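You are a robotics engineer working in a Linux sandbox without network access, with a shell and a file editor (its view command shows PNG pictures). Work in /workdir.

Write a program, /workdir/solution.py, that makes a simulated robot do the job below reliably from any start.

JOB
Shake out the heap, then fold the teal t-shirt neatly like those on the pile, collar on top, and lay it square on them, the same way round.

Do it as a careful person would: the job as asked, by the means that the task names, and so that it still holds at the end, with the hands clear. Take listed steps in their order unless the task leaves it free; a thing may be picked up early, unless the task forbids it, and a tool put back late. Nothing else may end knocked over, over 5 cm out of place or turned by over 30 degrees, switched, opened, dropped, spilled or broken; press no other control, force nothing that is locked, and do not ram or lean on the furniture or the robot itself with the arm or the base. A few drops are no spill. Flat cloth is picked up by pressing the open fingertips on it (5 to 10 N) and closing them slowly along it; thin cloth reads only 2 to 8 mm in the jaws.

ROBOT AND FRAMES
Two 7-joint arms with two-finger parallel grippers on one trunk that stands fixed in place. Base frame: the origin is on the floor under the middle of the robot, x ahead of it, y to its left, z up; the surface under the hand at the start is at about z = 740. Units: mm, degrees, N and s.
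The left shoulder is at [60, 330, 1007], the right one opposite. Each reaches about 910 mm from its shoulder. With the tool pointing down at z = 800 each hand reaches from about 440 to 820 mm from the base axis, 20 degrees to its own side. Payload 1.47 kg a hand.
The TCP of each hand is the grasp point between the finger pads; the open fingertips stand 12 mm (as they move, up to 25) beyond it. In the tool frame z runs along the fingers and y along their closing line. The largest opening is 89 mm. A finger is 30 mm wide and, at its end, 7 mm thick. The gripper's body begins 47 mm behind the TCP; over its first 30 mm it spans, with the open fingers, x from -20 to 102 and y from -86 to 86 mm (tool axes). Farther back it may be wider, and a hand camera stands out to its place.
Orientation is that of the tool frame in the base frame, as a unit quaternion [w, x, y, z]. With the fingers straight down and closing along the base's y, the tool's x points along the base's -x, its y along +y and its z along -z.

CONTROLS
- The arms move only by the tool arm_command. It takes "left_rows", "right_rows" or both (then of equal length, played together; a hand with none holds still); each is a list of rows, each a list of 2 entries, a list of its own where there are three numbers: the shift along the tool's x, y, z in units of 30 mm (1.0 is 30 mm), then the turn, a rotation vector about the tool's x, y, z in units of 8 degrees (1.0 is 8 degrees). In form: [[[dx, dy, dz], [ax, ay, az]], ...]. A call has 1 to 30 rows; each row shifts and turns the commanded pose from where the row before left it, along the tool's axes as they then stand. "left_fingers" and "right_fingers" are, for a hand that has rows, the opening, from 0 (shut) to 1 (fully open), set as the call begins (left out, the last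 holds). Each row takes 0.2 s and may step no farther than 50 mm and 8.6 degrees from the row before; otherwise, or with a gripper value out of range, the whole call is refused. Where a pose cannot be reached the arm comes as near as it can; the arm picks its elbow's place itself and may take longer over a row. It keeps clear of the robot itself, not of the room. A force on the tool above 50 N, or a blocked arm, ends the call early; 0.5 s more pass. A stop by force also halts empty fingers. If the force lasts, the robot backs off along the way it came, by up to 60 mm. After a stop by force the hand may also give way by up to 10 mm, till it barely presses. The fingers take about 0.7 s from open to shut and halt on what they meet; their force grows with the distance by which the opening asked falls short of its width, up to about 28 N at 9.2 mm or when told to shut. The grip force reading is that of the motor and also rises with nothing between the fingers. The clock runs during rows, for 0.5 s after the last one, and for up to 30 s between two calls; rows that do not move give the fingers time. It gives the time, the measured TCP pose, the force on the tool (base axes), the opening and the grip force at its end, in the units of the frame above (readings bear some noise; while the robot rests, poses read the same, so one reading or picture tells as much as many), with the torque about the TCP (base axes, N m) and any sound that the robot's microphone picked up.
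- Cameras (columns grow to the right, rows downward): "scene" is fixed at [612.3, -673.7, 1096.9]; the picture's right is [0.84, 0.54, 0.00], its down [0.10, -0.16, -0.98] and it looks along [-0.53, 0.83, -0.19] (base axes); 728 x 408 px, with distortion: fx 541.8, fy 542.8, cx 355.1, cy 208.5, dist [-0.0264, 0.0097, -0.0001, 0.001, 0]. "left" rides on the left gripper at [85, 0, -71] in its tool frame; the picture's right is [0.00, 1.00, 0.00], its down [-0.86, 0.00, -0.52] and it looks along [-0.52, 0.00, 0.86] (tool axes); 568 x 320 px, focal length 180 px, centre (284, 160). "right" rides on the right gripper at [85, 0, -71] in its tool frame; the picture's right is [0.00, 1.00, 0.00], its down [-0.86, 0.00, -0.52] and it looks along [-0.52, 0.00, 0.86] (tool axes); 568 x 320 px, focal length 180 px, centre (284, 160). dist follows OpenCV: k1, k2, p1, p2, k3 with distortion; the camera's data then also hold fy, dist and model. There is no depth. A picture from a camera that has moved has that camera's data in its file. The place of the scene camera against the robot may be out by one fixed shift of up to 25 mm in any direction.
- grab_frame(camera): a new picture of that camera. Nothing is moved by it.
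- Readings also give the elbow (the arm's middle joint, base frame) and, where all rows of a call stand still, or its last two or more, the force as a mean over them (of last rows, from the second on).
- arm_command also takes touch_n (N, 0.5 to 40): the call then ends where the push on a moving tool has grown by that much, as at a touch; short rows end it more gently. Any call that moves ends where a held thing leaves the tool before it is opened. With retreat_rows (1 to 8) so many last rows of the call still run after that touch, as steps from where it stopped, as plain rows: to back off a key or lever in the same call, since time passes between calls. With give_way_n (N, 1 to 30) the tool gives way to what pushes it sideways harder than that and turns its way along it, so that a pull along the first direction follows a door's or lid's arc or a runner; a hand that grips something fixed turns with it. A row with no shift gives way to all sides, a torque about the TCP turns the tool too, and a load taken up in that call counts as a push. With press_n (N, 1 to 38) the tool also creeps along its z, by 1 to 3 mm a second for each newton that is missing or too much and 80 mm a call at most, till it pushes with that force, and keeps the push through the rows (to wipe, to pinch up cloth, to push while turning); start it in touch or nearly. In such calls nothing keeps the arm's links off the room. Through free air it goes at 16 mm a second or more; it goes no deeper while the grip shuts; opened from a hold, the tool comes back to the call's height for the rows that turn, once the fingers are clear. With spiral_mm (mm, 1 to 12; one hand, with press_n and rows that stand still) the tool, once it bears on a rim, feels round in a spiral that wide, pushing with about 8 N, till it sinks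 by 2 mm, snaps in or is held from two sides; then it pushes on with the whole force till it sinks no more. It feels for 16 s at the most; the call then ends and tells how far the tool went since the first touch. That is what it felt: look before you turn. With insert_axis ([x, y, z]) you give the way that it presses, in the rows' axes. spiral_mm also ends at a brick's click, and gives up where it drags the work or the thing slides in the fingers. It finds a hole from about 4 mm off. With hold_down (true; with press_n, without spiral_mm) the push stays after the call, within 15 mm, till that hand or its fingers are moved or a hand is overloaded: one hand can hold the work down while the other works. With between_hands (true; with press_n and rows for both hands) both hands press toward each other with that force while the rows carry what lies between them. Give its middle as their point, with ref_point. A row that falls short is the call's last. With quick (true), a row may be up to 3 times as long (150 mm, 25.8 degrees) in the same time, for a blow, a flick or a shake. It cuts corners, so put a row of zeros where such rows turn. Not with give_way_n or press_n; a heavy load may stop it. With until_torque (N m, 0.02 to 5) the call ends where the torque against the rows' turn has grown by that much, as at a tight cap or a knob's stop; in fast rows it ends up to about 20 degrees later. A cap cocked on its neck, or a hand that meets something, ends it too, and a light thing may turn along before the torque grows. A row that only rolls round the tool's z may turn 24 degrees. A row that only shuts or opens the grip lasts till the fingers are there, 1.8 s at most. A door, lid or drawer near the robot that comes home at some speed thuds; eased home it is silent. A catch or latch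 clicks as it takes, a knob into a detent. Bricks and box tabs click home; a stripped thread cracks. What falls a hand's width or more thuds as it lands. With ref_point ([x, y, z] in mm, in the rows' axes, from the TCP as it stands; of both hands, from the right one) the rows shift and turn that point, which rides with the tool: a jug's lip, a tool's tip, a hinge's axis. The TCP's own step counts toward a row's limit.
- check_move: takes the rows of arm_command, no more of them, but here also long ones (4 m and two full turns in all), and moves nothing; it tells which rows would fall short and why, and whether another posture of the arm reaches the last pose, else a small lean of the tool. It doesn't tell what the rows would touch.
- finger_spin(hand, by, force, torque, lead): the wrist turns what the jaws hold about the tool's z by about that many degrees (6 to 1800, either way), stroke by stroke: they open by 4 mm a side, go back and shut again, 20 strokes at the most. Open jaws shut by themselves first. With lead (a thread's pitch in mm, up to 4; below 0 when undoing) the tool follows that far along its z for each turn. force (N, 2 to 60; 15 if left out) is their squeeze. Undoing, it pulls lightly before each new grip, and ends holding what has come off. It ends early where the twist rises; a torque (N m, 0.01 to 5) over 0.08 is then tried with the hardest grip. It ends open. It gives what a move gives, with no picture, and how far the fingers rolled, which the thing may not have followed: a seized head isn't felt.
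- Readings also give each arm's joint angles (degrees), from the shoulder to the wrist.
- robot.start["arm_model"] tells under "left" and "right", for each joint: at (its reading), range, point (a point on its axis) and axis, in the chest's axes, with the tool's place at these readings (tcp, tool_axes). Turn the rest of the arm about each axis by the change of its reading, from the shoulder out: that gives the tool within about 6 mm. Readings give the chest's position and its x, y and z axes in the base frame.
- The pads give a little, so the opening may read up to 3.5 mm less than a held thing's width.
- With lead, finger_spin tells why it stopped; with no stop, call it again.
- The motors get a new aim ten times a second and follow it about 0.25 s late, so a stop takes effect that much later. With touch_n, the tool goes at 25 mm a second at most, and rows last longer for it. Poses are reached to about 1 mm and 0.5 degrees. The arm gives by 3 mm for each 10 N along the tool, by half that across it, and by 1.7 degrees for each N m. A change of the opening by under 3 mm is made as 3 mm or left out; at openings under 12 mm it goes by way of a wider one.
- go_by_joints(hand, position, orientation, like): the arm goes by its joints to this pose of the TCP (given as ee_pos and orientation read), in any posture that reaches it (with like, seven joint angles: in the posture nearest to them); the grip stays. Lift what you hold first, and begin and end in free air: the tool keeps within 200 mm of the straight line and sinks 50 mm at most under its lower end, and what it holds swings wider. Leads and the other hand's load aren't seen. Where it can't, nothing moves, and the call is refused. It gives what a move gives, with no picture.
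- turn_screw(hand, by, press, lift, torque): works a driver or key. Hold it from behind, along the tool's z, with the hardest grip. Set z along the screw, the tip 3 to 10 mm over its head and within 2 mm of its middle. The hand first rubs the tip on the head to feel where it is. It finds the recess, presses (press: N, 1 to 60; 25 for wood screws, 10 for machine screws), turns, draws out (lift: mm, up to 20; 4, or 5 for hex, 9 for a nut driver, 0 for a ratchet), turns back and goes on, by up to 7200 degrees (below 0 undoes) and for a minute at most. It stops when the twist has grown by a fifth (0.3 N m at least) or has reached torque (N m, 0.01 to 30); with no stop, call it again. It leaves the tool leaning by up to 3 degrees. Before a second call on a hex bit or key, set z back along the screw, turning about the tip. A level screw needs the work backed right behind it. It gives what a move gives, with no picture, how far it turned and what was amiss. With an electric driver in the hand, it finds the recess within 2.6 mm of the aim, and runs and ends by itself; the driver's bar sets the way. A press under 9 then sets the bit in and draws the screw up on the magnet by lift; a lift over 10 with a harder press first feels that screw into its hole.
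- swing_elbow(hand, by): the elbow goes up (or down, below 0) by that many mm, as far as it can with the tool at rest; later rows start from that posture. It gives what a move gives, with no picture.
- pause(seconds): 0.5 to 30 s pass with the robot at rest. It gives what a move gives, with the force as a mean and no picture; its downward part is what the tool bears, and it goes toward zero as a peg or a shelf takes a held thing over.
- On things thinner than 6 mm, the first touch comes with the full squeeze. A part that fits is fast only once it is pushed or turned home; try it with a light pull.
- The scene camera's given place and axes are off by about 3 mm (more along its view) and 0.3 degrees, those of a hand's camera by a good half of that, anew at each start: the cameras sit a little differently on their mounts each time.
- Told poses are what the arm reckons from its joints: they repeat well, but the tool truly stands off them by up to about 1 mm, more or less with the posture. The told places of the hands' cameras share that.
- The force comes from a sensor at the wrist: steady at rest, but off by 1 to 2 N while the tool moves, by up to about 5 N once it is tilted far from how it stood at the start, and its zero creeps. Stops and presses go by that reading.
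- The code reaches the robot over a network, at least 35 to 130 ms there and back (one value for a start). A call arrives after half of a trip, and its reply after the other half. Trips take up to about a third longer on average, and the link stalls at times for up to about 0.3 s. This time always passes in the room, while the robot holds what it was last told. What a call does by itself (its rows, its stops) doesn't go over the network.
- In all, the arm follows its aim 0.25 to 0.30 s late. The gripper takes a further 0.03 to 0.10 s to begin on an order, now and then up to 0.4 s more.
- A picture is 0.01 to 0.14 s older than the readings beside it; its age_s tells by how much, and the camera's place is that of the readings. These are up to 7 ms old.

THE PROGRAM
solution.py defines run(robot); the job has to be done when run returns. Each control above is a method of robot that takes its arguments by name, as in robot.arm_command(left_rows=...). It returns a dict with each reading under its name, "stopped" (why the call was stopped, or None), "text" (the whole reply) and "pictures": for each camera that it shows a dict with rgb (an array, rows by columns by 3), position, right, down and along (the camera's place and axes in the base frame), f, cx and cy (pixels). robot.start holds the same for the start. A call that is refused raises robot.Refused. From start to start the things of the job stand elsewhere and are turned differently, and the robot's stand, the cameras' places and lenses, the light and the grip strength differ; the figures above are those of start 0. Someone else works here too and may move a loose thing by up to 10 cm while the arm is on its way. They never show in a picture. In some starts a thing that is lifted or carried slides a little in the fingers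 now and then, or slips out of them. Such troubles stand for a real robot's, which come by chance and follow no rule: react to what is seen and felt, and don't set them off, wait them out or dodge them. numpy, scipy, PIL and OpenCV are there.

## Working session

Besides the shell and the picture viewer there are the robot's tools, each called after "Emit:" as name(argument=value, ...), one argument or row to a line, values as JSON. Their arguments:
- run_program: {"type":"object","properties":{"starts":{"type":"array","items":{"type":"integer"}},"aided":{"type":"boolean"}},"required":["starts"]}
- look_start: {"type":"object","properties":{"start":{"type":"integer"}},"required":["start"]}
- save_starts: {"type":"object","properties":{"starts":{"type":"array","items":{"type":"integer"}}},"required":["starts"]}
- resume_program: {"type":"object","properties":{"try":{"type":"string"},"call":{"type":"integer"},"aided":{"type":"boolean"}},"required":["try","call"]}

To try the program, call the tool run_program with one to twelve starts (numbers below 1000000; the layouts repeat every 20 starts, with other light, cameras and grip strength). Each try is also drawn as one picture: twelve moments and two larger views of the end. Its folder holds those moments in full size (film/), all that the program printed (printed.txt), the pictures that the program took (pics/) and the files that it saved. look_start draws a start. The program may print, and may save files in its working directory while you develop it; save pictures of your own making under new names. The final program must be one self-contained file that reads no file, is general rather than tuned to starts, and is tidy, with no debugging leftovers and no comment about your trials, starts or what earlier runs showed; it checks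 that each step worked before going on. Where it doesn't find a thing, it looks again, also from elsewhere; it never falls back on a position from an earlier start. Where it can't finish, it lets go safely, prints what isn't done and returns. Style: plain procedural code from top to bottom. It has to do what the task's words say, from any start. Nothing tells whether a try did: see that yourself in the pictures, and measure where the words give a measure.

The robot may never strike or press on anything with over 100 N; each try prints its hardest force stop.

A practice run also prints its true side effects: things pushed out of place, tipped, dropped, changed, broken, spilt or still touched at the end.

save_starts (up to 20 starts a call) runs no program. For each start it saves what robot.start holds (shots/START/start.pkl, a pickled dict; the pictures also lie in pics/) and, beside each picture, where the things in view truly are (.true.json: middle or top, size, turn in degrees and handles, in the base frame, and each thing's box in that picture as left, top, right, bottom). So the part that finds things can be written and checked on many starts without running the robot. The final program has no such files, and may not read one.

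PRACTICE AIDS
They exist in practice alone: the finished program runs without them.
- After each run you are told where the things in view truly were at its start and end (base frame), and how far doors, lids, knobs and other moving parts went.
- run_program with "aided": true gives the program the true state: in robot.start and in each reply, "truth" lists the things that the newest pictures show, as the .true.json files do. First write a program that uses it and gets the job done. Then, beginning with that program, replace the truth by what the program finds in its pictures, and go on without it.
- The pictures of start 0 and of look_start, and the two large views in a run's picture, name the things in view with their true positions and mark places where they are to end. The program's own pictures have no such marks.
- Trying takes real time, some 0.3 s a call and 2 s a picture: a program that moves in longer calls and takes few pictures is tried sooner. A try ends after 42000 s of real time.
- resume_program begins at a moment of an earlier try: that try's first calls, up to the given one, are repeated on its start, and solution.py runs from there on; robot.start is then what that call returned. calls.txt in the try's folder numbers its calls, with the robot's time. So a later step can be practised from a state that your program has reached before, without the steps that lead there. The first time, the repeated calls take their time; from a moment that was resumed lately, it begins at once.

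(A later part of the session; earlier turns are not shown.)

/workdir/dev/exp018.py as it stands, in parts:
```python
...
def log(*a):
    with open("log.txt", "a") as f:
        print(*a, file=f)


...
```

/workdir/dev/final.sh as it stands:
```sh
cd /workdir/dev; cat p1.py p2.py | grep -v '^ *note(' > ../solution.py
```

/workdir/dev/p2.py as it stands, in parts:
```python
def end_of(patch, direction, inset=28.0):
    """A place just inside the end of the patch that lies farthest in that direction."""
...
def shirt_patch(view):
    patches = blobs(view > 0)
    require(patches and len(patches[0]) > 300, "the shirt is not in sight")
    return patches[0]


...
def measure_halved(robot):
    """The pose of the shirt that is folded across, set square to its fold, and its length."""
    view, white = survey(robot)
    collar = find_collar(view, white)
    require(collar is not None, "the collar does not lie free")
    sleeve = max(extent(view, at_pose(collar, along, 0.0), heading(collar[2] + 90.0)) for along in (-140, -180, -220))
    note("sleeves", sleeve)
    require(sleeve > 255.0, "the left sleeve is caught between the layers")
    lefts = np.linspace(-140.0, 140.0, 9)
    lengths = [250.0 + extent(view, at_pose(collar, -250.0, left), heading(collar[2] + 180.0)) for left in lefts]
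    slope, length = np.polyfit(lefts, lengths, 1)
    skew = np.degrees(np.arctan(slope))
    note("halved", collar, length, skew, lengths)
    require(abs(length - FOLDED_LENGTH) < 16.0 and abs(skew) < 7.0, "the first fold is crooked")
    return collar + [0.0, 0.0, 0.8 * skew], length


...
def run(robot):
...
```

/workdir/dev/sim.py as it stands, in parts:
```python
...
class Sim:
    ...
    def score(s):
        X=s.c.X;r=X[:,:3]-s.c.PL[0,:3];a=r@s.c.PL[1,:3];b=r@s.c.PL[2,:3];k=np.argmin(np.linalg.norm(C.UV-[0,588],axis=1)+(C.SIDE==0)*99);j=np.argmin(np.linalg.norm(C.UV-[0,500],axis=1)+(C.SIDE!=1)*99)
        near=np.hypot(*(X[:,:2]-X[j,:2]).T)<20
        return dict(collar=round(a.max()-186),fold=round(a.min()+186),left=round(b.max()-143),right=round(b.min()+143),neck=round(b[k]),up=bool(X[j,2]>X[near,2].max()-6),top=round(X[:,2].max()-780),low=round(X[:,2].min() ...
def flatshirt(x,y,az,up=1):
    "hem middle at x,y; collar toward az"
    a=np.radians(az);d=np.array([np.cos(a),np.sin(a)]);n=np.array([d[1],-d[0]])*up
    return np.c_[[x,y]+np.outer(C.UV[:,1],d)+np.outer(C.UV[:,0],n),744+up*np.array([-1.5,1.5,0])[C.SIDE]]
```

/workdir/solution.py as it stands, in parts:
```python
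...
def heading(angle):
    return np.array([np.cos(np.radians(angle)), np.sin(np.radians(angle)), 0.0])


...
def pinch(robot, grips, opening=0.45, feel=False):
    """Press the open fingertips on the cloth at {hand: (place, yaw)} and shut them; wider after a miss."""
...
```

```bash
cd /workdir/dev; sed -i 's/require(sleeve > 255.0/require(sleeve > 258.0/' p2.py; sh final.sh; cd ..; sed -n 330,760p solution.py; python3 - <<'E'
import ast,builtins
src=open('/workdir/solution.py').read();t=ast.parse(src)
names={}
for n in ast.walk(t):
    if isinstance(n,ast.Name):names.setdefault(n.id,[]).append(type(n.ctx).__name__)
top=[x.name for x in t.body if isinstance(x,ast.FunctionDef)]
print('unused funcs',[f for f in top if f not in names])
print('never loaded',[k for k,v in names.items() if 'Load' not in v])
for f in t.body:
    if isinstance(f,ast.FunctionDef):
        st={n.id for n in ast.walk(f) if isinstance(n,ast.Name) and isinstance(n.ctx,ast.Store)}|{a.arg for a in f.args.args}
        ld={n.id for n in ast.walk(f) if isinstance(n,ast.Name) and isinstance(n.ctx,ast.Load)}
        if st-ld-{'_'}:print(f.name,st-ld)
E
```

```text
            found.append((scores.max(), *offsets[scores.argmax(), 0], turn))
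        match, best = max(found)[0], np.array(max(found)[1:])
    return best, float(match)


def blobs(mask):
    """The points of each connected patch, largest first."""
    count, labels = cv2.connectedComponents(mask.astype(np.uint8))
    points = map_points()
    return sorted((points[labels == i] for i in range(1, count)), key=len, reverse=True)


def in_frame(points, pose):
    return (points - pose[:2]) @ np.array([heading(pose[2])[:2], heading(pose[2] + 90.0)[:2]]).T


def end_of(patch, direction, inset=28.0):
    """A place just inside the end of the patch that lies farthest in that direction."""
    depth = patch @ direction[:2]
    rim = patch[depth > depth.max() - 6.0]
    end = rim[np.linalg.norm(rim - rim.mean(axis=0), axis=1).argmin()]
    inward = patch[np.linalg.norm(patch - end, axis=1) < 2.2 * inset].mean(axis=0) - end
    return spot(*(end + inward / max(np.linalg.norm(inward), 1e-6) * inset))


def extent(view, place, direction):
    """How far from place the cloth goes on in that direction."""
    steps = np.arange(0.0, 600.0, CELL)
    cells = ((place[:2] + np.outer(steps, direction[:2]) - [MAP_X, MAP_Y]) / CELL).astype(np.float32)
    values = cv2.remap(view, cells[None, :, 1], cells[None, :, 0], cv2.INTER_NEAREST)[0]
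    return float(steps[np.argmax(values <= 0)])


# ----------------------------------------------------------------- looking

PILE_LENGTH, PILE_WIDTH, PILE_HEIGHT = 372.0, 286.0, 40.0
PILE_SHAPE = outline([(170, 77), (143, 137), (-175, 137), (-175, -137), (143, -137), (170, -77), (152, 0), (170, 77)])
# The shirt's own frame starts between the tips of its collar and heads away from its hem.
COLLAR_SHAPE = outline([(-60, -200), (-20, -105), (3, -77), (-11, -50), (-16, 0),
                        (-11, 50), (3, 77), (-20, 105), (-60, 200)])
PRINT_ALONG = -171.0
LEFT_SLEEVE = (-172.0, 365.0)


def find_pile(shots):
    """Keep the pose of the pile's top shirt, heading toward its collar, whenever it is seen well."""
    view, _ = top_view(shots, PILE_HEIGHT)
    if "pile" in state:
        fits = [fit_outline(view, PILE_SHAPE, state["pile"], 120.0, 24.0)]
    else:
        wide = cv2.distanceTransform((view > 0).astype(np.uint8), cv2.DIST_L2, 5) * CELL > 105.0
        fits = [fit_outline(view, PILE_SHAPE, (*patch.mean(axis=0), turn), 90.0, 87.0)
                for patch in blobs(wide)[:3] for turn in (0.0, 180.0)]
    pose, match = max(fits, key=lambda fit: fit[1], default=(None, 0.0))
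    if match > 0.45:
        state["pile"] = np.array([pose[0], pose[1], wrap(pose[2])])
    return match > 0.45


def near_pile(points, margin):
    limits = [PILE_LENGTH / 2 + margin + 10.0, PILE_WIDTH / 2 + margin]
    return (np.abs(in_frame(points, state["pile"])) < limits).all(axis=-1)


def shirt_view(shots):
    """Maps of the loose shirt and its print, with the pile blanked out."""
    view, white = top_view(shots)
    view = np.where(near_pile(map_points(), 25.0), np.minimum(view, 0), view)
    return view, white & (view > 0)


def shirt_patch(view):
    patches = blobs(view > 0)
    require(patches and len(patches[0]) > 300, "the shirt is not in sight")
    return patches[0]


def pose_by_print(white, expected):
    """The shirt's pose as its print tells it, heading as nearly as expected as can be; None if no print shows."""
    words = blobs(cv2.dilate(white.astype(np.uint8), np.ones((9, 9), np.uint8)))
    if not words or len(words[0]) < 450:
        return None
    middle = words[0].mean(axis=0)
    line = np.linalg.svd(words[0] - middle, full_matrices=False)[2][0]
    turn = expected + (bearing(line) - expected) % 180.0 - 90.0
    return np.array([*(middle - heading(turn)[:2] * PRINT_ALONG), turn])


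def find_collar(view, white):
    """The shirt's pose if its print is up and its collar and shoulders lie free, else None."""
    guess = pose_by_print(white, 0.0)
    if guess is None:
        return None
    collar, match = fit_outline(view, COLLAR_SHAPE, guess, 20.0, 6.0)
    return collar if match > 0.65 else None


def free_corner(view):
    """The sharp corner on the far side of the laid-out shirt, as a rule a sleeve; None if there is none."""
    points = map_points()
    sharp = cv2.GaussianBlur(view, (0, 0), 40.0 / CELL) < -0.3
    corners = points[(view > 0) & sharp & (points[..., 0] > 440.0)]
    return spot(*corners[np.argmax(corners @ heading(35.0)[:2])]) if len(corners) else None


def lookout(hand):
    """A target from which the hand's camera sees its half of the table."""
    return aim(hand, spot(440, 190, 470), 0.0, 15.0) if hand == "left" else aim(hand, spot(460, -330, 485), 0.0, 17.0)


def overhead(place, height, yaw):
    """A target from which the hand's camera looks down on that place."""
    return spot(*place[:2], height) - heading(yaw) * 57.0, yaw, heading(yaw) * 15.0


def go_to_lookout(robot, hand):
    """Go there by the joints, into the upright posture that keeps the elbow off the wall."""
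    tip, yaw, lean = lookout(hand)
    axes = tool_axes(yaw, lean)
    x, y, z, w = Rotation.from_matrix(axes).as_quat().tolist()
    turn = abs(bearing(tip - SHOULDER[hand]))
    try:
        remember(robot.go_by_joints(hand=hand, position=(tip - TIP * axes[:, 2]).tolist(), orientation=[w, x, y, z],
                                    like=[turn, -21, 0, 98, 0, 88, turn]))
    except robot.Refused:
        move(robot, [({hand: lookout(hand)}, 60)])


def survey(robot):
    """Draw both hands off the cloth and map the table with their cameras."""
    low = [hand for hand in HANDS if stance(hand)[0][2] < TABLE + 180.0]
    if low:
        move(robot, [(shifted(low, UP * 130.0), 60)])
    if min(state[hand + "_opening"] for hand in HANDS) < 80.0:
        set_fingers(robot, HANDS, 1.0)
    for hand in HANDS:
        go_to_lookout(robot, hand)
    shots = shoot(robot, HANDS)
    if not find_pile(shots[:1]):
        move(robot, [({"left": overhead((560.0, 150.0), 440.0, -20.0)}, 80)])
        shots += shoot(robot, ["left"])
        find_pile(shots[2:])
        go_to_lookout(robot, "left")
    require("pile" in state, "the pile is not in sight")
    return shirt_view(shots)


# ------------------------------------------------------------- shaking out

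def find_shirt(robot):
    """Maps of the loose shirt, taken from right above it; other places are tried if it does not show."""
    patches = blobs(survey(robot)[0] > 0)
    for middle in [patch.mean(axis=0) for patch in patches[:1]] + [(450.0, -550.0), (450.0, -100.0), (650.0, -330.0)]:
        move(robot, [({"right": overhead(np.clip(middle, [400.0, -600.0], [650.0, -80.0]), 380.0, 0.0)}, 100)])
        view, white = shirt_view(shoot(robot, ["right"]))
        if (view > 0).sum() > 1500:
            break
    return view, white


def take_end(robot, view, white, wanted):
    """Pinch an end with the right hand: the one nearest to the wanted place if there is one, else the left
    sleeve if the print tells it, else the one that sticks out most."""
    patch, collar = shirt_patch(view), pose_by_print(white, 0.0)
    middle = spot(*patch.mean(axis=0))
    ends = [end_of(patch, heading(angle), 20.0) for angle in range(0, 360, 15)]
    ends = [end for end in ends if 215.0 < np.linalg.norm((end - SHOULDER["right"])[:2]) < 790.0 and end[0] > 195.0
            and all(np.linalg.norm(end - missed) > 50.0 for missed in state["missed"])]
    require(ends, "no end of the shirt is within reach")
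    if wanted is None and collar is not None and len(patch) > 12000:
        wanted = at_pose(collar, *LEFT_SLEEVE)
    if wanted is None:
        place = max(ends, key=lambda end: np.linalg.norm(end - middle))
    else:
        place = min(ends, key=lambda end: np.linalg.norm(end - wanted))
    outward = bearing(place - SHOULDER["right"])
    state["missed"].append(place)
    yaw = outward + np.clip(wrap(bearing(place - middle) - outward), -150.0, 150.0)
    pinch(robot, {"right": (place, yaw)}, feel=True)
    state["missed"].clear()


def hang_and_trail(robot):
    """Shake the shirt from the right hand and trail it onto the table; gives the corner that hung lowest."""
    top = aim("right", spot(430, -60, 900))
    dip = (top[0] - UP * 125.0,) + top[1:]
    carry(robot, ["right"], [(shifted(["right"], UP * 120.0), 60),
                             ({"right": aim("right", spot(450, -230, 520))}, 100), ({"right": top}, 100)])
    carry(robot, ["right"], 2 * [({"right": dip}, 140), ({}, 1), ({"right": top}, 140), ({}, 2)])
    watch = (spot(400, -70, 330), -80.0, heading(-80.0) * 38.0)
    carry(robot, ["right"], [({"right": aim("right", spot(430, -60, 830))}, 60),
                             ({"right": aim("right", spot(430, -380, 615))}, 65),
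                             ({"right": aim("right", spot(430, -690, 400)), "left": watch}, 65)])
    return end_of(shirt_patch(shirt_view(shoot(robot, ["left"]))[0]), heading(90.0), 22.0)


def lay_diagonal(robot, corner):
    """Take the corner with the left hand, stretch the shirt and trail it onto the table toward the robot."""
    yaws = (-60.0, -45.0)
    pinch(robot, {"left": (corner, yaws[0])})
    carry(robot, HANDS, [(shifted(["left"], UP * 110.0), 60), (pair(spot(560, -200, 560), 90.0, 640.0, yaws), 90)])
    span = min(tauten(robot, 830.0) - 18.0, 780.0)
    y = 180.0 - span / 2.0
    start, touch, low, lower, last = (pair(spot(x, y, height), 90.0, span, yaws)
                                      for x, height in ((775, 515), (775, 485), (385, 110), (220, 40), (215, 22)))
    lower["left"] = last["left"] = (spot(325, 160, 105), yaws[0], heading(150.0) * 15.0)
    carry(robot, HANDS, [(start, 70)])
    carry(robot, HANDS, [(touch, 45), (low, 55), (lower, 45), (last, 20)])
    release(robot, HANDS)


def shake_out(robot, wanted):
    """Hang the shirt by an end and lay it out, till it lies print up with its shoulders free; gives its pose.
    Each further round takes the free sleeve, which lies flat, and so turns the shirt over."""
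    view, white = find_shirt(robot)
    while state["t"] < TIME_LIMIT:
        take_end(robot, view, white, wanted)
        corner = hang_and_trail(robot)
        require(np.linalg.norm((corner - SHOULDER["left"])[:2]) < 810.0, "the shirt is not held by an end")
        lay_diagonal(robot, corner)
        view, white = survey(robot)
        collar = find_collar(view, white)
        if collar is not None and -59.0 < collar[2] < 20.0 and not near_pile(at_pose(collar, -80.0, 185.0)[:2], 60.0):
            return view, collar
        wanted = free_corner(view)
    raise Setback("the shirt does not come open")


# ----------------------------------------------------------------- folding

FOLDED_LENGTH = 373.0
FOLD_ROLL = 16.0            # the cross fold comes to lie this far beyond the line that is pinched
WORK_Y = -335.0
BOTH_HALVES = 5.3           # the least opening of fingers that hold both halves of the shirt
# The hands' way over the pile, as (to the left of its middle, height, turn): to the right till the right side lies
# under, then to the left so that the other side trails under too.
Z_PATH = [(20.0, 462.0, 0.0), (-175.0, 267.0, 4.0), (-80.0, 185.0, 3.0), (25.0, 65.0, 1.0), (112.0, 25.0, 0.0)]


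def lay_flat(robot, view, collar):
    """Hang the shirt by both shoulders and lay it print up, collar away from the robot; gives its pose."""
    forward = heading(collar[2])
    places = [at_pose(collar, -130.0, left) for left in (185.0, -177.0)]
    places = [place + forward * np.clip(extent(view, place, forward) - inset, 30.0, 75.0)
              for place, inset in zip(places, (27.0, 23.0))]
    pinch(robot, {hand: (place, collar[2]) for hand, place in zip(HANDS, places)})
    turn, middle = collar[2], (places[0] + places[1]) / 2.0
    span = np.linalg.norm(places[0] - places[1]) - 30.0
    yaws = np.array([stance(hand)[1] for hand in HANDS])
    hang = 655.0 + in_frame(middle[:2], collar)[0]
    way = ((middle + [0, 20, 110], 0.0), (spot(480, WORK_Y - 20, 400), 0.6), (spot(440, WORK_Y, hang + 110), 1.0),
           (spot(295, WORK_Y, hang + 30), 1.0))
    legs = [(pair(place, 90.0 + turn * (1 - done), span, yaws - turn * done), 65) for place, done in way]
    carry(robot, HANDS, legs + [({}, 4)])
    path = [(295, hang), (215, hang - 80), (305, hang - 135), (hang + 85, 90), (hang + 140, 25)]
    carry(robot, HANDS, [(pair(spot(x, WORK_Y, height), 90.0, span, yaws - turn), 48) for x, height in path])
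    release(robot, HANDS)
    view, white = survey(robot)
    collar = pose_by_print(white, 0.0)
    require(collar is not None and abs(collar[2]) < 15.0, "the shirt does not lie flat")
    return view, collar


def fold_across(robot, view, collar):
    """Lift the shirt by its middle and trail it onto the table, the lower half under the upper."""
    middle, left = at_pose(collar, FOLD_ROLL - FOLDED_LENGTH, 0.0), heading(collar[2] + 90.0)
    widths = [extent(view, middle, way) for way in (left, -left)]
    require(min(widths) > 150.0, "the shirt does not lie flat")
    places = [middle + way * min(width - 28.0, 215.0) for way, width in zip((left, -left), widths)]
    pinch(robot, {hand: (place, collar[2] - 90.0) for hand, place in zip(HANDS, places)})
    span, middle = np.linalg.norm(places[0] - places[1]) - 4.0, (places[0] + places[1]) / 2.0
    yaws = (-90.0, -90.0)
    carry(robot, HANDS, [(pair(middle + UP * 100.0, collar[2] + 90.0, span, yaws), 50),
                         (pair(spot(500, WORK_Y, 415), 90.0, span, yaws), 70)])
    span = tauten(robot, span + 45.0) - 8.0
    path = [(705, 408, 48), (685, 368, 40), (620, 330, 45), (405, 85, 48), (303, 30, 40), (295, 16, 20)]
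    legs = [(pair(spot(x, WORK_Y, height), 90.0, span, yaws), pace) for x, height, pace in path]
    carry(robot, HANDS, legs[:1] + [({}, 1)])
    carry(robot, HANDS, legs[1:])
    release(robot, HANDS)


def measure_halved(robot):
    """The pose of the shirt that is folded across, set square to its fold, and its length."""
    view, white = survey(robot)
    collar = find_collar(view, white)
    require(collar is not None, "the collar does not lie free")
    sleeve = max(extent(view, at_pose(collar, along, 0.0), heading(collar[2] + 90.0)) for along in (-140, -180, -220))
    require(sleeve > 258.0, "the left sleeve is caught between the layers")
    lefts = np.linspace(-140.0, 140.0, 9)
    lengths = [250.0 + extent(view, at_pose(collar, -250.0, left), heading(collar[2] + 180.0)) for left in lefts]
    slope, length = np.polyfit(lefts, lengths, 1)
    skew = np.degrees(np.arctan(slope))
    require(abs(length - FOLDED_LENGTH) < 16.0 and abs(skew) < 7.0, "the first fold is crooked")
    return collar + [0.0, 0.0, 0.8 * skew], length


def side_pair(pose, along, span, left, height, turn=0.0):
    """Targets on a line along the pose, the left hand toward the collar; both lean away from the wall."""
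    far, near = (at_pose(pose, along, left, height) + heading(pose[2] + turn) * side * span / 2.0 for side in (1, -1))
    tip, yaw, lean = aim("left", far, pose[2])
    return {"left": (tip, yaw, lean + heading(90.0) * np.clip((far[1] - 365.0) * 0.5, 0.0, 25.0)),
            "right": aim("right", near, pose[2], np.clip(near[1] * 0.14, 0.0, 42.0))}


def fold_sides_onto_pile(robot, collar, length):
    """Hang the shirt by its left fold line and lay it on the pile, so that both sides go under."""
    far, near, fold_line = -98.0 - 2.0 * (length - FOLDED_LENGTH), 34.0 - length, 133.0
    pinch(robot, {"left": (at_pose(collar, far, fold_line), collar[2]),
                  "right": (at_pose(collar, near, fold_line), collar[2])}, 0.6)
    if state["left_opening"] < BOTH_HALVES:
        far -= 25.0
        release(robot, ["left"])
        pinch(robot, {"left": (at_pose(collar, far, fold_line), collar[2])}, 0.6)
    require(state["left_opening"] > BOTH_HALVES, "the lower half is not in the fingers")
    span, middle, pile = far - near - 3.0, (far + near) / 2.0, state["pile"]
    along = middle + length / 2.0
    carry(robot, HANDS, [(side_pair(collar, middle, span, 70.0, 200.0), 70),
                         (side_pair(collar, middle, span, fold_line, 535.0), 70)])
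    state["on pile"] = True
    legs = [(side_pair(pile, along, span, left, PILE_HEIGHT + height, turn), 40) for left, height, turn in Z_PATH]
    carry(robot, HANDS, legs[:1] + [({}, 5)])
    carry(robot, HANDS, legs[1:])
    release(robot, HANDS)
    move(robot, [(shifted(HANDS, UP * 60.0), 40)])


def pat_flat(robot):
    """Press both side folds down with the fingertips, and draw the hands off."""
    pile = state["pile"]
    for left in (118.0, -118.0):
        above, near, down = (side_pair(pile, -55.0, 205.0, left, PILE_HEIGHT + height) for height in (85, 40, 5))
        move(robot, [(above, 70), (near, 40)])
        move(robot, [(down, 10)], touch=10.0)
        move(robot, [(above, 30)])
    move(robot, [(side_pair(pile, -55.0, 205.0, -100.0, 250.0), 80)])
    move(robot, [({"right": aim("right", spot(380, -120, 300))}, 110)])


def check_on_pile(robot):
    """Look down on the pile: the print must be where the others have it, and nothing may jut out."""
    pile = state["pile"]
    move(robot, [({"right": lookout("right"), "left": overhead(pile, 350.0, pile[2])}, 110)], 1.0)
    view, white = top_view(shoot(robot, ["left"]), PILE_HEIGHT + 18.0)
    collar = pose_by_print(white, pile[2])
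    require(collar is not None, "the print does not show on the pile")
    offset = in_frame(at_pose(collar, PRINT_ALONG, 0.0)[:2], pile) - [8.0, 0.0]
    require(np.abs(offset).max() < 22.0 and abs(collar[2] - pile[2]) < 8.0, "the shirt does not lie square")
    for turn, half, reach in ((90.0, PILE_WIDTH / 2, (-150, 125)), (-90.0, PILE_WIDTH / 2, (-150, 125)),
                              (180.0, PILE_LENGTH / 2, (-125, 125)), (0.0, PILE_LENGTH / 2, (-125, 125))):
        starts = [at_pose(pile, *((step, 0.0) if turn % 180.0 else (0.0, step))) for step in np.linspace(*reach, 21)]
        edge = np.array([extent(view, place, heading(pile[2] + turn)) for place in starts])
        straight = turn == 0.0 or edge.max() - np.median(edge) < 17.0
        require(straight and edge.max() < half + 22.0, "some of the shirt juts out")


# -------------------------------------------------------------------- job

def take_off_pile(robot):
    """Unless enough of the shirt hangs off the pile for the right hand to take, lift it a little with the left:
    at the edge that it hangs over, or else by the back of its collar."""
    view, _ = survey(robot)
    beside, pile = map_points()[view > 0], state["pile"]
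    if (np.linalg.norm(beside - SHOULDER["right"][:2], axis=1) < 720.0).sum() < 1500:
        place = (146.0, 0.0)
        if len(beside) > 1500:
            place = np.clip(in_frame(beside.mean(axis=0), pile), (-146.0, -90.0), (146.0, 90.0))
        pinch(robot, {"left": (at_pose(pile, *place, PILE_HEIGHT), pile[2])}, feel=True)
        carry(robot, ["left"], [(shifted(["left"], UP * 90.0), 60)])


def put_down(robot):
    """Trail what is held in the air onto the free table and let go; gives the place of the end that hung lowest."""
    aloft = [hand for hand in HANDS if holding([hand]) and stance(hand)[0][2] > TABLE + 50.0]
    release(robot, [hand for hand in HANDS if hand not in aloft[-1:]])
    if not aloft:
        return None
    move(robot, [(shifted(["right"], UP * 40.0), 60), ({"right": aim("right", spot(380, -600, 500))}, 80)])
    if aloft[-1] == "right":
        move(robot, [(shifted(["left"], UP * 90.0), 60)])
        go_to_lookout(robot, "left")
        path = [(430, -100, 640), (430, -130, 480), (430, -560, 90), (430, -600, 40)]
    else:
        path = [(450, 100, 780), (400, -290, 740), (400, -280, 680), (420, -30, 430), (430, -10, 200), (430, -10, 40)]
    hand = aloft[-1]
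    move(robot, [({hand: aim(hand, spot(*place), stance(hand)[1])}, 65) for place in path])
    release(robot, [hand])
    return spot(430.0, 400.0 if hand == "right" else -900.0)


def run(robot):
    state.clear()
    state.update({"missed": [], "on pile": False})
    remember(robot.start)
    troubles, lowest = [], None
    while len(troubles) < MOST_SETBACKS and state["t"] + (200.0 if state["on pile"] else 0.0) < TIME_LIMIT:
        try:
            if troubles:
                print("Starting over:", troubles[-1])
                if state["on pile"] and not any(holding([hand]) for hand in HANDS):
                    take_off_pile(robot)
                state["on pile"] = False
                lowest = put_down(robot)
            view, collar = shake_out(robot, lowest)
            view, collar = lay_flat(robot, view, collar)
            fold_across(robot, view, collar)
            collar, length = measure_halved(robot)
            fold_sides_onto_pile(robot, collar, length)
            pat_flat(robot)
            check_on_pile(robot)
            print("The shirt lies folded on the pile.")
            return
        except (Setback, robot.Refused) as trouble:
            troubles.append(str(trouble))
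    print("Not done: the shirt is not folded neatly on the pile;", troubles[-1])
    try:
        put_down(robot)
        survey(robot)
    except (Setback, robot.Refused) as trouble:
        print("The hands could not be drawn off:", trouble)
unused funcs ['run']
never loaded ['_']
```

```bash
cd /workdir/dev; grep -h TRUTH ../runs/018_start44/log.txt | tail -1; python3 - <<'E'
import json,glob,re
f=sorted(glob.glob('../shots/4/pics/*.true.json'))
print(f)
for t in json.load(open(f[0])) if isinstance(json.load(open(f[0])),list) else json.load(open(f[0])).items():print(t)
for d in sorted(glob.glob('../runs/01[78]_start*')):
    for l in open(d+'/log.txt'):
        if 'TRUTH' in l:tr=json.loads(l.split('TRUTH')[1])
        if re.match(r'NOTE \S+ halved',l):half=re.findall(r'-?\d+\.?\d*',l.split('halved')[1])[3:5]
        if re.match(r'NOTE \S+ laid',l):print(d[8:],half,tr.get('size'),tr.get('lies_open'))
        if re.match(r'NOTE \S+ edge (180|0)\.0',l):print('      ',l.split('edge')[1].strip())
E
```

```text
   TRUTH {"centre": [525.0, 212.0, 793.0], "corners": [[376.0, 349.0, 795.0], [362.0, 106.0, 796.0], [708.0, 72.0, 789.0], [697.0, 364.0, 791.0]], "top_z": 822.0, "own_corners": [[632.0, 218.0, 791.0], [623.0, 175.0, 791.0], [591.0, 224.0, 781.0], [599.0, 188.0, 797.0]], "lies_open": 0.3, "neck": [718.0, 220.0, 781.0]}
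['../shots/4/pics/000_left.true.json', '../shots/4/pics/000_right.true.json', '../shots/4/pics/000_scene.true.json']
('time_s', 0.0)
('things', [{'name': 'teal lab t-shirt', 'centre': [333.0, -112.0, 784.0], 'corners': [[224.0, -41.0, 750.0], [270.0, -188.0, 802.0], [424.0, -183.0, 743.0], [399.0, 33.0, 747.0]], 'top_z': 884.0, 'own_corners': [[427.0, -104.0, 744.0], [323.0, -131.0, 742.0], [414.0, 13.0, 752.0], [402.0, -172.0, 741.0]], 'lies_open': 0.12, 'neck': [224.0, -81.0, 745.0], 'box': [105, 0, 288, 129]}, {'name': 'folded teal t-shirt', 'centre': [553.0, 220.0, 769.0], 'size': [286.0, 372.0, 20.0], 'yaw': -87.0, 'tilt': 0, 'foot_top_z': [760.0, 779.0], 'box': [306, 91, 457, 223]}, {'name': 'folded teal t-shirt', 'centre': [568.0, 227.0, 749.0], 'size': [286.0, 372.0, 20.0], 'yaw': -90.0, 'tilt': 0, 'foot_top_z': [736.0, 762.0], 'box': [305, 93, 356, 206]}])
017_start24 ['369.0', '-2.13'] None 0.28
       180.0 [165 177 183 183 180 180 180 180 177 177 180 177 180 177 177 180 180 183 183 183 180]
       0.0 [165 171 174 177 186 180 174 174 171 168 165 165 165 168 171 174 180 165 159 156 147]
017_start25 ['373.0', '0.82'] None 0.3
017_start26 ['369.33', '-2.45'] None 0.29
       180.0 [189 189 189 192 189 189 186 183 183 183 183 177 180 180 177 180 183 183 186 186 186]
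       0.0 [159 162 165 168 177 180 174 168 165 162 159 159 159 159 162 168 171 159 150 147 141]
017_start29 ['374.0', '1.15'] None 0.3
       180.0 [183 189 192 186 186 189 192 189 186 186 186 189 186 189 189 192 189 186 189 189 189]
       0.0 [150 153 159 162 174 180 171 168 165 162 162 162 165 165 165 171 174 174 159 156 150]
017_start32 ['371.0', '-0.57'] None 0.28
       180.0 [162 183 186 186 186 183 180 180 180 180 180 174 174 177 177 177 180 180 180 180 183]
       0.0 [159 162 165 165 177 180 171 168 165 162 165 162 165 165 168 171 177 177 165 156 153]
017_start33 ['366.33', '0.98'] None 0.29
       180.0 [165 180 186 189 189 186 186 186 183 183 183 180 180 180 180 180 183 186 186 186 186]
       0.0 [162 165 168 174 183 177 171 168 168 165 165 165 165 168 171 177 180 168 162 159 153]
018_start40 ['364.0', '1.72'] None 0.31
018_start43 ['362.33', '0.49'] None 0.3
       180.0 [186 189 186 183 180 180 180 180 180 180 177 177 180 180 180 183 183 183 180 177 180]
       0.0 [156 162 165 168 177 177 171 165 165 162 162 162 162 165 165 171 180 171 165 159 156]
018_start44 ['375.33', '-1.39'] None 0.3
       180.0 [159 183 186 186 186 186 183 186 183 183 183 186 180 180 183 180 183 183 180 186 186]
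       0.0 [156 162 165 168 177 174 171 165 162 162 162 165 165 168 171 177 168 159 156 150 144]
018_start44 ['367.67', '2.13'] None 0.3
       180.0 [168 186 195 195 192 186 180 177 177 174 174 174 174 177 177 180 180 183 180 180 180]
       0.0 [153 156 159 168 174 171 168 165 162 159 159 162 162 168 168 177 168 162 159 150 147]
018_start45 ['373.33', '-0.33'] None 0.29
       180.0 [168 174 180 186 195 198 195 192 189 189 186 186 183 183 183 183 183 189 189 189 189]
       0.0 [150 156 162 168 180 171 165 162 162 162 159 162 162 165 168 174 180 162 159 153 153]
018_start45 ['363.33', '-3.6'] None 0.29
       180.0 [180 183 183 183 186 186 183 183 180 180 177 177 177 174 174 174 174 177 180 180 180]
       0.0 [165 168 168 177 180 171 168 165 162 162 162 162 165 165 171 177 171 159 153 153 147]
018_start46 ['376.33', '1.06'] None 0.3
       180.0 [177 189 189 192 189 189 189 189 186 186 186 183 186 186 186 186 186 189 189 192 195]
       0.0 [150 153 159 165 174 171 165 162 159 162 162 162 165 165 168 177 180 165 156 156 153]
018_start48 ['375.0', '1.15'] None 0.32
018_start48 ['361.33', '-3.03'] None 0.32
018_start49 ['378.0', '-2.05'] None 0.29
       180.0 [180 189 192 195 189 186 186 186 183 183 183 180 180 180 183 183 186 186 189 186 186]
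       0.0 [168 168 174 174 183 186 180 177 171 168 165 165 156 153 156 168 162 150 150 144 141]
018_start53 ['381.33', '0.25'] None 0.29
       180.0 [192 195 189 189 192 189 189 183 186 183 186 186 186 186 186 189 189 189 189 192 192]
       0.0 [159 165 168 171 180 180 174 171 168 165 162 162 162 162 159 162 159 153 153 147 138]
018_start54 ['373.67', '-1.39'] None 0.29
       180.0 [174 189 192 192 192 189 186 183 183 180 183 183 183 180 180 180 186 186 183 183 186]
       0.0 [159 162 165 174 183 177 174 168 165 165 162 165 165 168 171 174 177 168 162 156 150]
018_start55 ['375.33', '-2.37'] None 0.3
       180.0 [183 189 192 189 189 189 192 189 192 189 186 186 186 186 186 186 183 183 183 186 192]
       0.0 [153 156 159 171 177 168 165 162 159 159 159 159 159 162 165 174 171 159 153 147 141]
018_start55 ['369.33', '-0.57'] None 0.3
       180.0 [192 192 189 183 183 183 183 183 183 183 180 180 180 180 183 186 183 183 183 186 183]
       0.0 [153 156 159 168 180 174 168 165 162 162 159 159 162 162 165 171 177 165 156 153 147]
018_start59 ['371.33', '-3.11'] None 0.29
       180.0 [189 192 192 186 186 186 186 186 189 186 186 186 186 186 183 183 183 183 183 186 189]
       0.0 [159 162 165 168 183 180 174 168 165 162 162 162 162 162 165 171 174 162 153 144 138]
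```

```bash
cd /workdir/dev; sed -i 's/^FOLDED_LENGTH = 373.0/FOLDED_LENGTH = 369.0/; s/far, near, fold_line = -98.0 - 2.0/far, near, fold_line = -90.0 - 2.0/' p2.py; sh final.sh; cp ../solution.py final019.py
cat > tF.py <<'E'
from sim import *
import os;k=int(sys.argv[1]);os.makedirs(f'/tmp/s{k}',exist_ok=True);os.chdir(f'/tmp/s{k}')
import solution as S
r=Sim(k,flat=flatshirt(540,-700,90,int(sys.argv[2])))
te=S.take_end;S.BOTH_HALVES=0;S.TIME_LIMIT=260
def first(robot,v,*a):
    S.take_end=te;S.pinch(robot,{'right':(S.end_of(S.shirt_patch(v),S.heading(160),20),0.)},feel=True)
S.take_end=first
fc=S.free_corner
def free(v):
    c=fc(v);print('free',c);return c
S.free_corner=free
S.run(r);print(r.score())
E
(timeout 500 python3 tF.py 2 -1 > /tmp/o2.txt 2>&1 &) ; (timeout 500 python3 tF.py 7 1 > /tmp/o7.txt 2>&1 &); timeout 500 python3 tF.py 16 1 > /tmp/o16.txt 2>&1; sleep 30; grep -v "pinch" /tmp/o2.txt /tmp/o7.txt /tmp/o16.txt | cut -c1-200 | tail -40
```

```text
/tmp/o2.txt:Starting over: the first fold is crooked
/tmp/o2.txt:Starting over: the fingers caught no cloth
/tmp/o2.txt:Not done: the shirt is not folded neatly on the pile; the first fold is crooked
/tmp/o2.txt:{'collar': -172, 'fold': -165, 'left': -343, 'right': -643, 'neck': -519, 'up': True, 'top': 13, 'low': -38}
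/tmp/o7.txt:Starting over: the fingers caught no cloth
/tmp/o7.txt:Starting over: the fingers caught no cloth
/tmp/o7.txt:Starting over: the fingers caught no cloth
/tmp/o7.txt:Starting over: the shirt is not held by an end
/tmp/o7.txt:Starting over: the shirt does not lie flat
/tmp/o7.txt:Not done: the shirt is not folded neatly on the pile; the shirt does not come open
/tmp/o7.txt:{'collar': -20, 'fold': -182, 'left': -426, 'right': -680, 'neck': -580, 'up': True, 'top': 5, 'low': -38}
/tmp/o16.txt:free None
/tmp/o16.txt:free None
/tmp/o16.txt:Starting over: the fingers caught no cloth
/tmp/o16.txt:Starting over: the shirt is not held by an end
/tmp/o16.txt:free [ 564. -375.  740.]
/tmp/o16.txt:free [ 573. -369.  740.]
/tmp/o16.txt:Not done: the shirt is not folded neatly on the pile; the shirt does not come open
/tmp/o16.txt:{'collar': -121, 'fold': -190, 'left': -232, 'right': -591, 'neck': -136, 'up': False, 'top': 15, 'low': -38}
```

```bash
cd /workdir/dev; cat p1_018.py p2_018.py | grep -v '^ *note(' > /tmp/old.py; diff /tmp/old.py ../solution.py | cut -c1-170; head -20 /tmp/o7.txt | cut -c1-160; head -24 /tmp/o2.txt | cut -c1-160
```

```text
0a1,6
> """Shake out the teal t-shirt, fold it and lay it on the pile.
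> 
> The shirt is hung by one end and shaken, stretched between that end and the corner that hangs lowest, and laid out
> print up. It is then laid flat by its shoulders, folded across, and trailed onto the pile so that both sides go under.
> Each step is checked by the fingers or the hand cameras; after a setback the shirt is shaken out afresh.
> """
17c23
< PILE_HEIGHT = 40.0
---
> MOST_SETBACKS = 10
19c25
< state = {}
---
> state = {}                  # the newest readings, the pile's pose and how far the job has come
359c365
< PILE_LENGTH, PILE_WIDTH = 372.0, 286.0
---
> PILE_LENGTH, PILE_WIDTH, PILE_HEIGHT = 372.0, 286.0, 40.0
362c368,369
< COLLAR_SHAPE = outline([(-60, -200), (-20, -105), (3, -77), (-11, -50), (-16, 0), (-11, 50), (3, 77), (-20, 105), (-60, 200)])
---
> COLLAR_SHAPE = outline([(-60, -200), (-20, -105), (3, -77), (-11, -50), (-16, 0),
>                         (-11, 50), (3, 77), (-20, 105), (-60, 200)])
383c390,391
<     return (np.abs(in_frame(points, state["pile"])) < [PILE_LENGTH / 2 + margin + 10.0, PILE_WIDTH / 2 + margin]).all(axis=-1)
---
>     limits = [PILE_LENGTH / 2 + margin + 10.0, PILE_WIDTH / 2 + margin]
>     return (np.abs(in_frame(points, state["pile"])) < limits).all(axis=-1)
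418a427,434
> def free_corner(view):
>     """The sharp corner on the far side of the laid-out shirt, as a rule a sleeve; None if there is none."""
>     points = map_points()
>     sharp = cv2.GaussianBlur(view, (0, 0), 40.0 / CELL) < -0.3
>     corners = points[(view > 0) & sharp & (points[..., 0] > 440.0)]
>     return spot(*corners[np.argmax(corners @ heading(35.0)[:2])]) if len(corners) else None
> 
> 
419a436
>     """A target from which the hand's camera sees its half of the table."""
484c501,504
<     place = min(ends, key=lambda end: -np.linalg.norm(end - middle) if wanted is None else np.linalg.norm(end - wanted))
---
>     if wanted is None:
>         place = max(ends, key=lambda end: np.linalg.norm(end - middle))
>     else:
>         place = min(ends, key=lambda end: np.linalg.norm(end - wanted))
487c507,508
<     pinch(robot, {"right": (place, outward + np.clip(wrap(bearing(place - middle) - outward), -150.0, 150.0))}, feel=True)
---
>     yaw = outward + np.clip(wrap(bearing(place - middle) - outward), -150.0, 150.0)
>     pinch(robot, {"right": (place, yaw)}, feel=True)
495,496c516,517
<     carry(robot, ["right"], [(shifted(["right"], UP * 120.0), 60), ({"right": aim("right", spot(450, -230, 520))}, 100),
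<                              ({"right": top}, 100)])
---
>     carry(robot, ["right"], [(shifted(["right"], UP * 120.0), 60),
>                              ({"right": aim("right", spot(450, -230, 520))}, 100), ({"right": top}, 100)])
499c520,521
<     carry(robot, ["right"], [({"right": aim("right", spot(430, -60, 830))}, 60), ({"right": aim("right", spot(430, -380, 615))}, 65),
---
>     carry(robot, ["right"], [({"right": aim("right", spot(430, -60, 830))}, 60),
>                              ({"right": aim("right", spot(430, -380, 615))}, 65),
521c543
<     Each further round takes the far sleeve, which lies flat, and so turns the shirt over."""
---
>     Each further round takes the free sleeve, which lies flat, and so turns the shirt over."""
532c554
<         wanted = end_of(shirt_patch(view), heading(16.0))
---
>         wanted = free_corner(view)
538c560
< FOLDED_LENGTH = 373.0
---
> FOLDED_LENGTH = 369.0
580c602,603
<     carry(robot, HANDS, [(pair(middle + UP * 100.0, collar[2] + 90.0, span, yaws), 50), (pair(spot(500, WORK_Y, 415), 90.0, span, yaws), 70)])
---
>     carry(robot, HANDS, [(pair(middle + UP * 100.0, collar[2] + 90.0, span, yaws), 50),
>                          (pair(spot(500, WORK_Y, 415), 90.0, span, yaws), 70)])
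594,595c617,618
<     sleeves = [max(extent(view, at_pose(collar, along, 0.0), heading(collar[2] + turn)) for along in (-140.0, -180.0, -220.0)) for turn in (90.0, -90.0)]
<     require(sleeves[0] > 258.0, "the left sleeve is caught between the layers")
---
>     sleeve = max(extent(view, at_pose(collar, along, 0.0), heading(collar[2] + 90.0)) for along in (-140, -180, -220))
>     require(sleeve > 258.0, "the left sleeve is caught between the layers")
614,615c637,639
<     far, near, fold_line = -98.0 - 2.0 * (length - FOLDED_LENGTH), 34.0 - length, 133.0
<     pinch(robot, {hand: (at_pose(collar, along, fold_line), collar[2]) for hand, along in zip(HANDS, (far, near))}, 0.6)
---
>     far, near, fold_line = -90.0 - 2.0 * (length - FOLDED_LENGTH), 34.0 - length, 133.0
>     pinch(robot, {"left": (at_pose(collar, far, fold_line), collar[2]),
>                   "right": (at_pose(collar, near, fold_line), collar[2])}, 0.6)
623c647,648
<     carry(robot, HANDS, [(side_pair(collar, middle, span, 70.0, 200.0), 70), (side_pair(collar, middle, span, fold_line, 535.0), 70)])
---
>     carry(robot, HANDS, [(side_pair(collar, middle, span, 70.0, 200.0), 70),
>                          (side_pair(collar, middle, span, fold_line, 535.0), 70)])
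636c661
<         above, near, down = (side_pair(pile, -55.0, 205.0, left, PILE_HEIGHT + height) for height in (85.0, 40.0, 5.0))
---
>         above, near, down = (side_pair(pile, -55.0, 205.0, left, PILE_HEIGHT + height) for height in (85, 40, 5))
652c677
<     require(np.abs(offset).max() < 22.0 and abs(collar[2] - pile[2]) < 8.0, "the shirt does not lie square on the pile")
---
>     require(np.abs(offset).max() < 22.0 and abs(collar[2] - pile[2]) < 8.0, "the shirt does not lie square")
657c682,683
<         require(edge.max() < half + 22.0 and (turn == 0.0 or edge.max() - np.median(edge) < 17.0), "some of the shirt juts out")
---
>         straight = turn == 0.0 or edge.max() - np.median(edge) < 17.0
>         require(straight and edge.max() < half + 22.0, "some of the shirt juts out")
695c721
<     remember(robot.start)
---
>     state.clear()
696a723
>     remember(robot.start)
698c725
<     while len(troubles) < 10 and state["t"] + (200.0 if state["on pile"] else 0.0) < TIME_LIMIT:
---
>     while len(troubles) < MOST_SETBACKS and state["t"] + (200.0 if state["on pile"] else 0.0) < TIME_LIMIT:
   !! call 6 right pinch layers [0, 2, 0, 2]
   pinch right layers [0, 2, 0, 2] uv [-327.  487.]
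   !! call 14 left pinch layers [0, 0, 2, 2]
   !! call 17 left pinch layers [0, 0, 2, 2]
Starting over: the fingers caught no cloth
   !! call 33 right pinch layers [1, 0, 0, 0]
   !! call 36 right pinch layers [0, 0, 0, 0]
Starting over: the fingers caught no cloth
   !! call 45 right pinch layers [0, 0, 0, 0]
   !! call 48 right pinch layers [0, 0, 0, 0]
Starting over: the fingers caught no cloth
   pinch right layers [4, 4, 2, 2] uv [[-300, 390], [-300, 540], [-270, 390], [-270, 420], [-270, 450], [-270, 540]]
Starting over: the shirt is not held by an end
   pinch right layers [4, 2, 2, 2] uv [[300, 420], [300, 480], [330, 450], [330, 480]]
   !! call 86 left pinch layers [0, 2, 2, 2]
   pinch left layers [0, 2, 2, 2] uv [-201.   21.]
   pinch left layers [2, 1, 2, 1] uv [-187.  582.]
   !! call 99 right pinch layers [2, 2, 2, 0]
   pinch right layers [2, 2, 2, 0] uv [172. 589.]
Starting over: the shirt does not lie flat
   !! call 6 right pinch layers [0, 2, 0, 2]
   pinch right layers [0, 2, 0, 2] uv [328. 488.]
   pinch left layers [1, 3, 2, 2] uv [[-240, 0], [-210, 30], [-210, 60], [-180, 0], [-150, 0], [-150, 30]]
   pinch left layers [2, 2, 2, 2] uv [-187.  581.]
   pinch right layers [2, 2, 2, 2] uv [191. 580.]
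   pinch left layers [2, 2, 2, 2] uv [-200.  310.]
   pinch right layers [2, 2, 2, 2] uv [198. 304.]
Starting over: the first fold is crooked
   pinch right layers [6, 2, 2, 2] uv [[-360, 480], [-330, 480], [-300, 480], [-300, 510], [-270, 480], [-270, 510]]
   !! call 66 left pinch layers [0, 0, 2, 1]
   !! call 69 left pinch layers [0, 0, 2, 0]
Starting over: the fingers caught no cloth
   !! call 85 right pinch layers [2, 2, 2, 0]
   pinch right layers [2, 2, 2, 0] uv [276. 405.]
   !! call 93 left pinch layers [0, 2, 2, 2]
   pinch left layers [0, 2, 2, 2] uv [-201.   21.]
   !! call 107 left pinch layers [2, 0, 2, 2]
   pinch left layers [2, 0, 2, 2] uv [-189.  579.]
   !! call 107 right pinch layers [2, 2, 2, 0]
   pinch right layers [2, 2, 2, 0] uv [185. 576.]
   pinch left layers [2, 2, 2, 2] uv [-199.  304.]
   pinch right layers [2, 2, 2, 2] uv [198. 308.]
Not done: the shirt is not folded neatly on the pile; the first fold is crooked
{'collar': -172, 'fold': -165, 'left': -343, 'right': -643, 'neck': -519, 'up': True, 'top': 13, 'low': -38}
```

```bash
cd /workdir; cmp solution.py dev/final019.py
```

```text
(no output)
```

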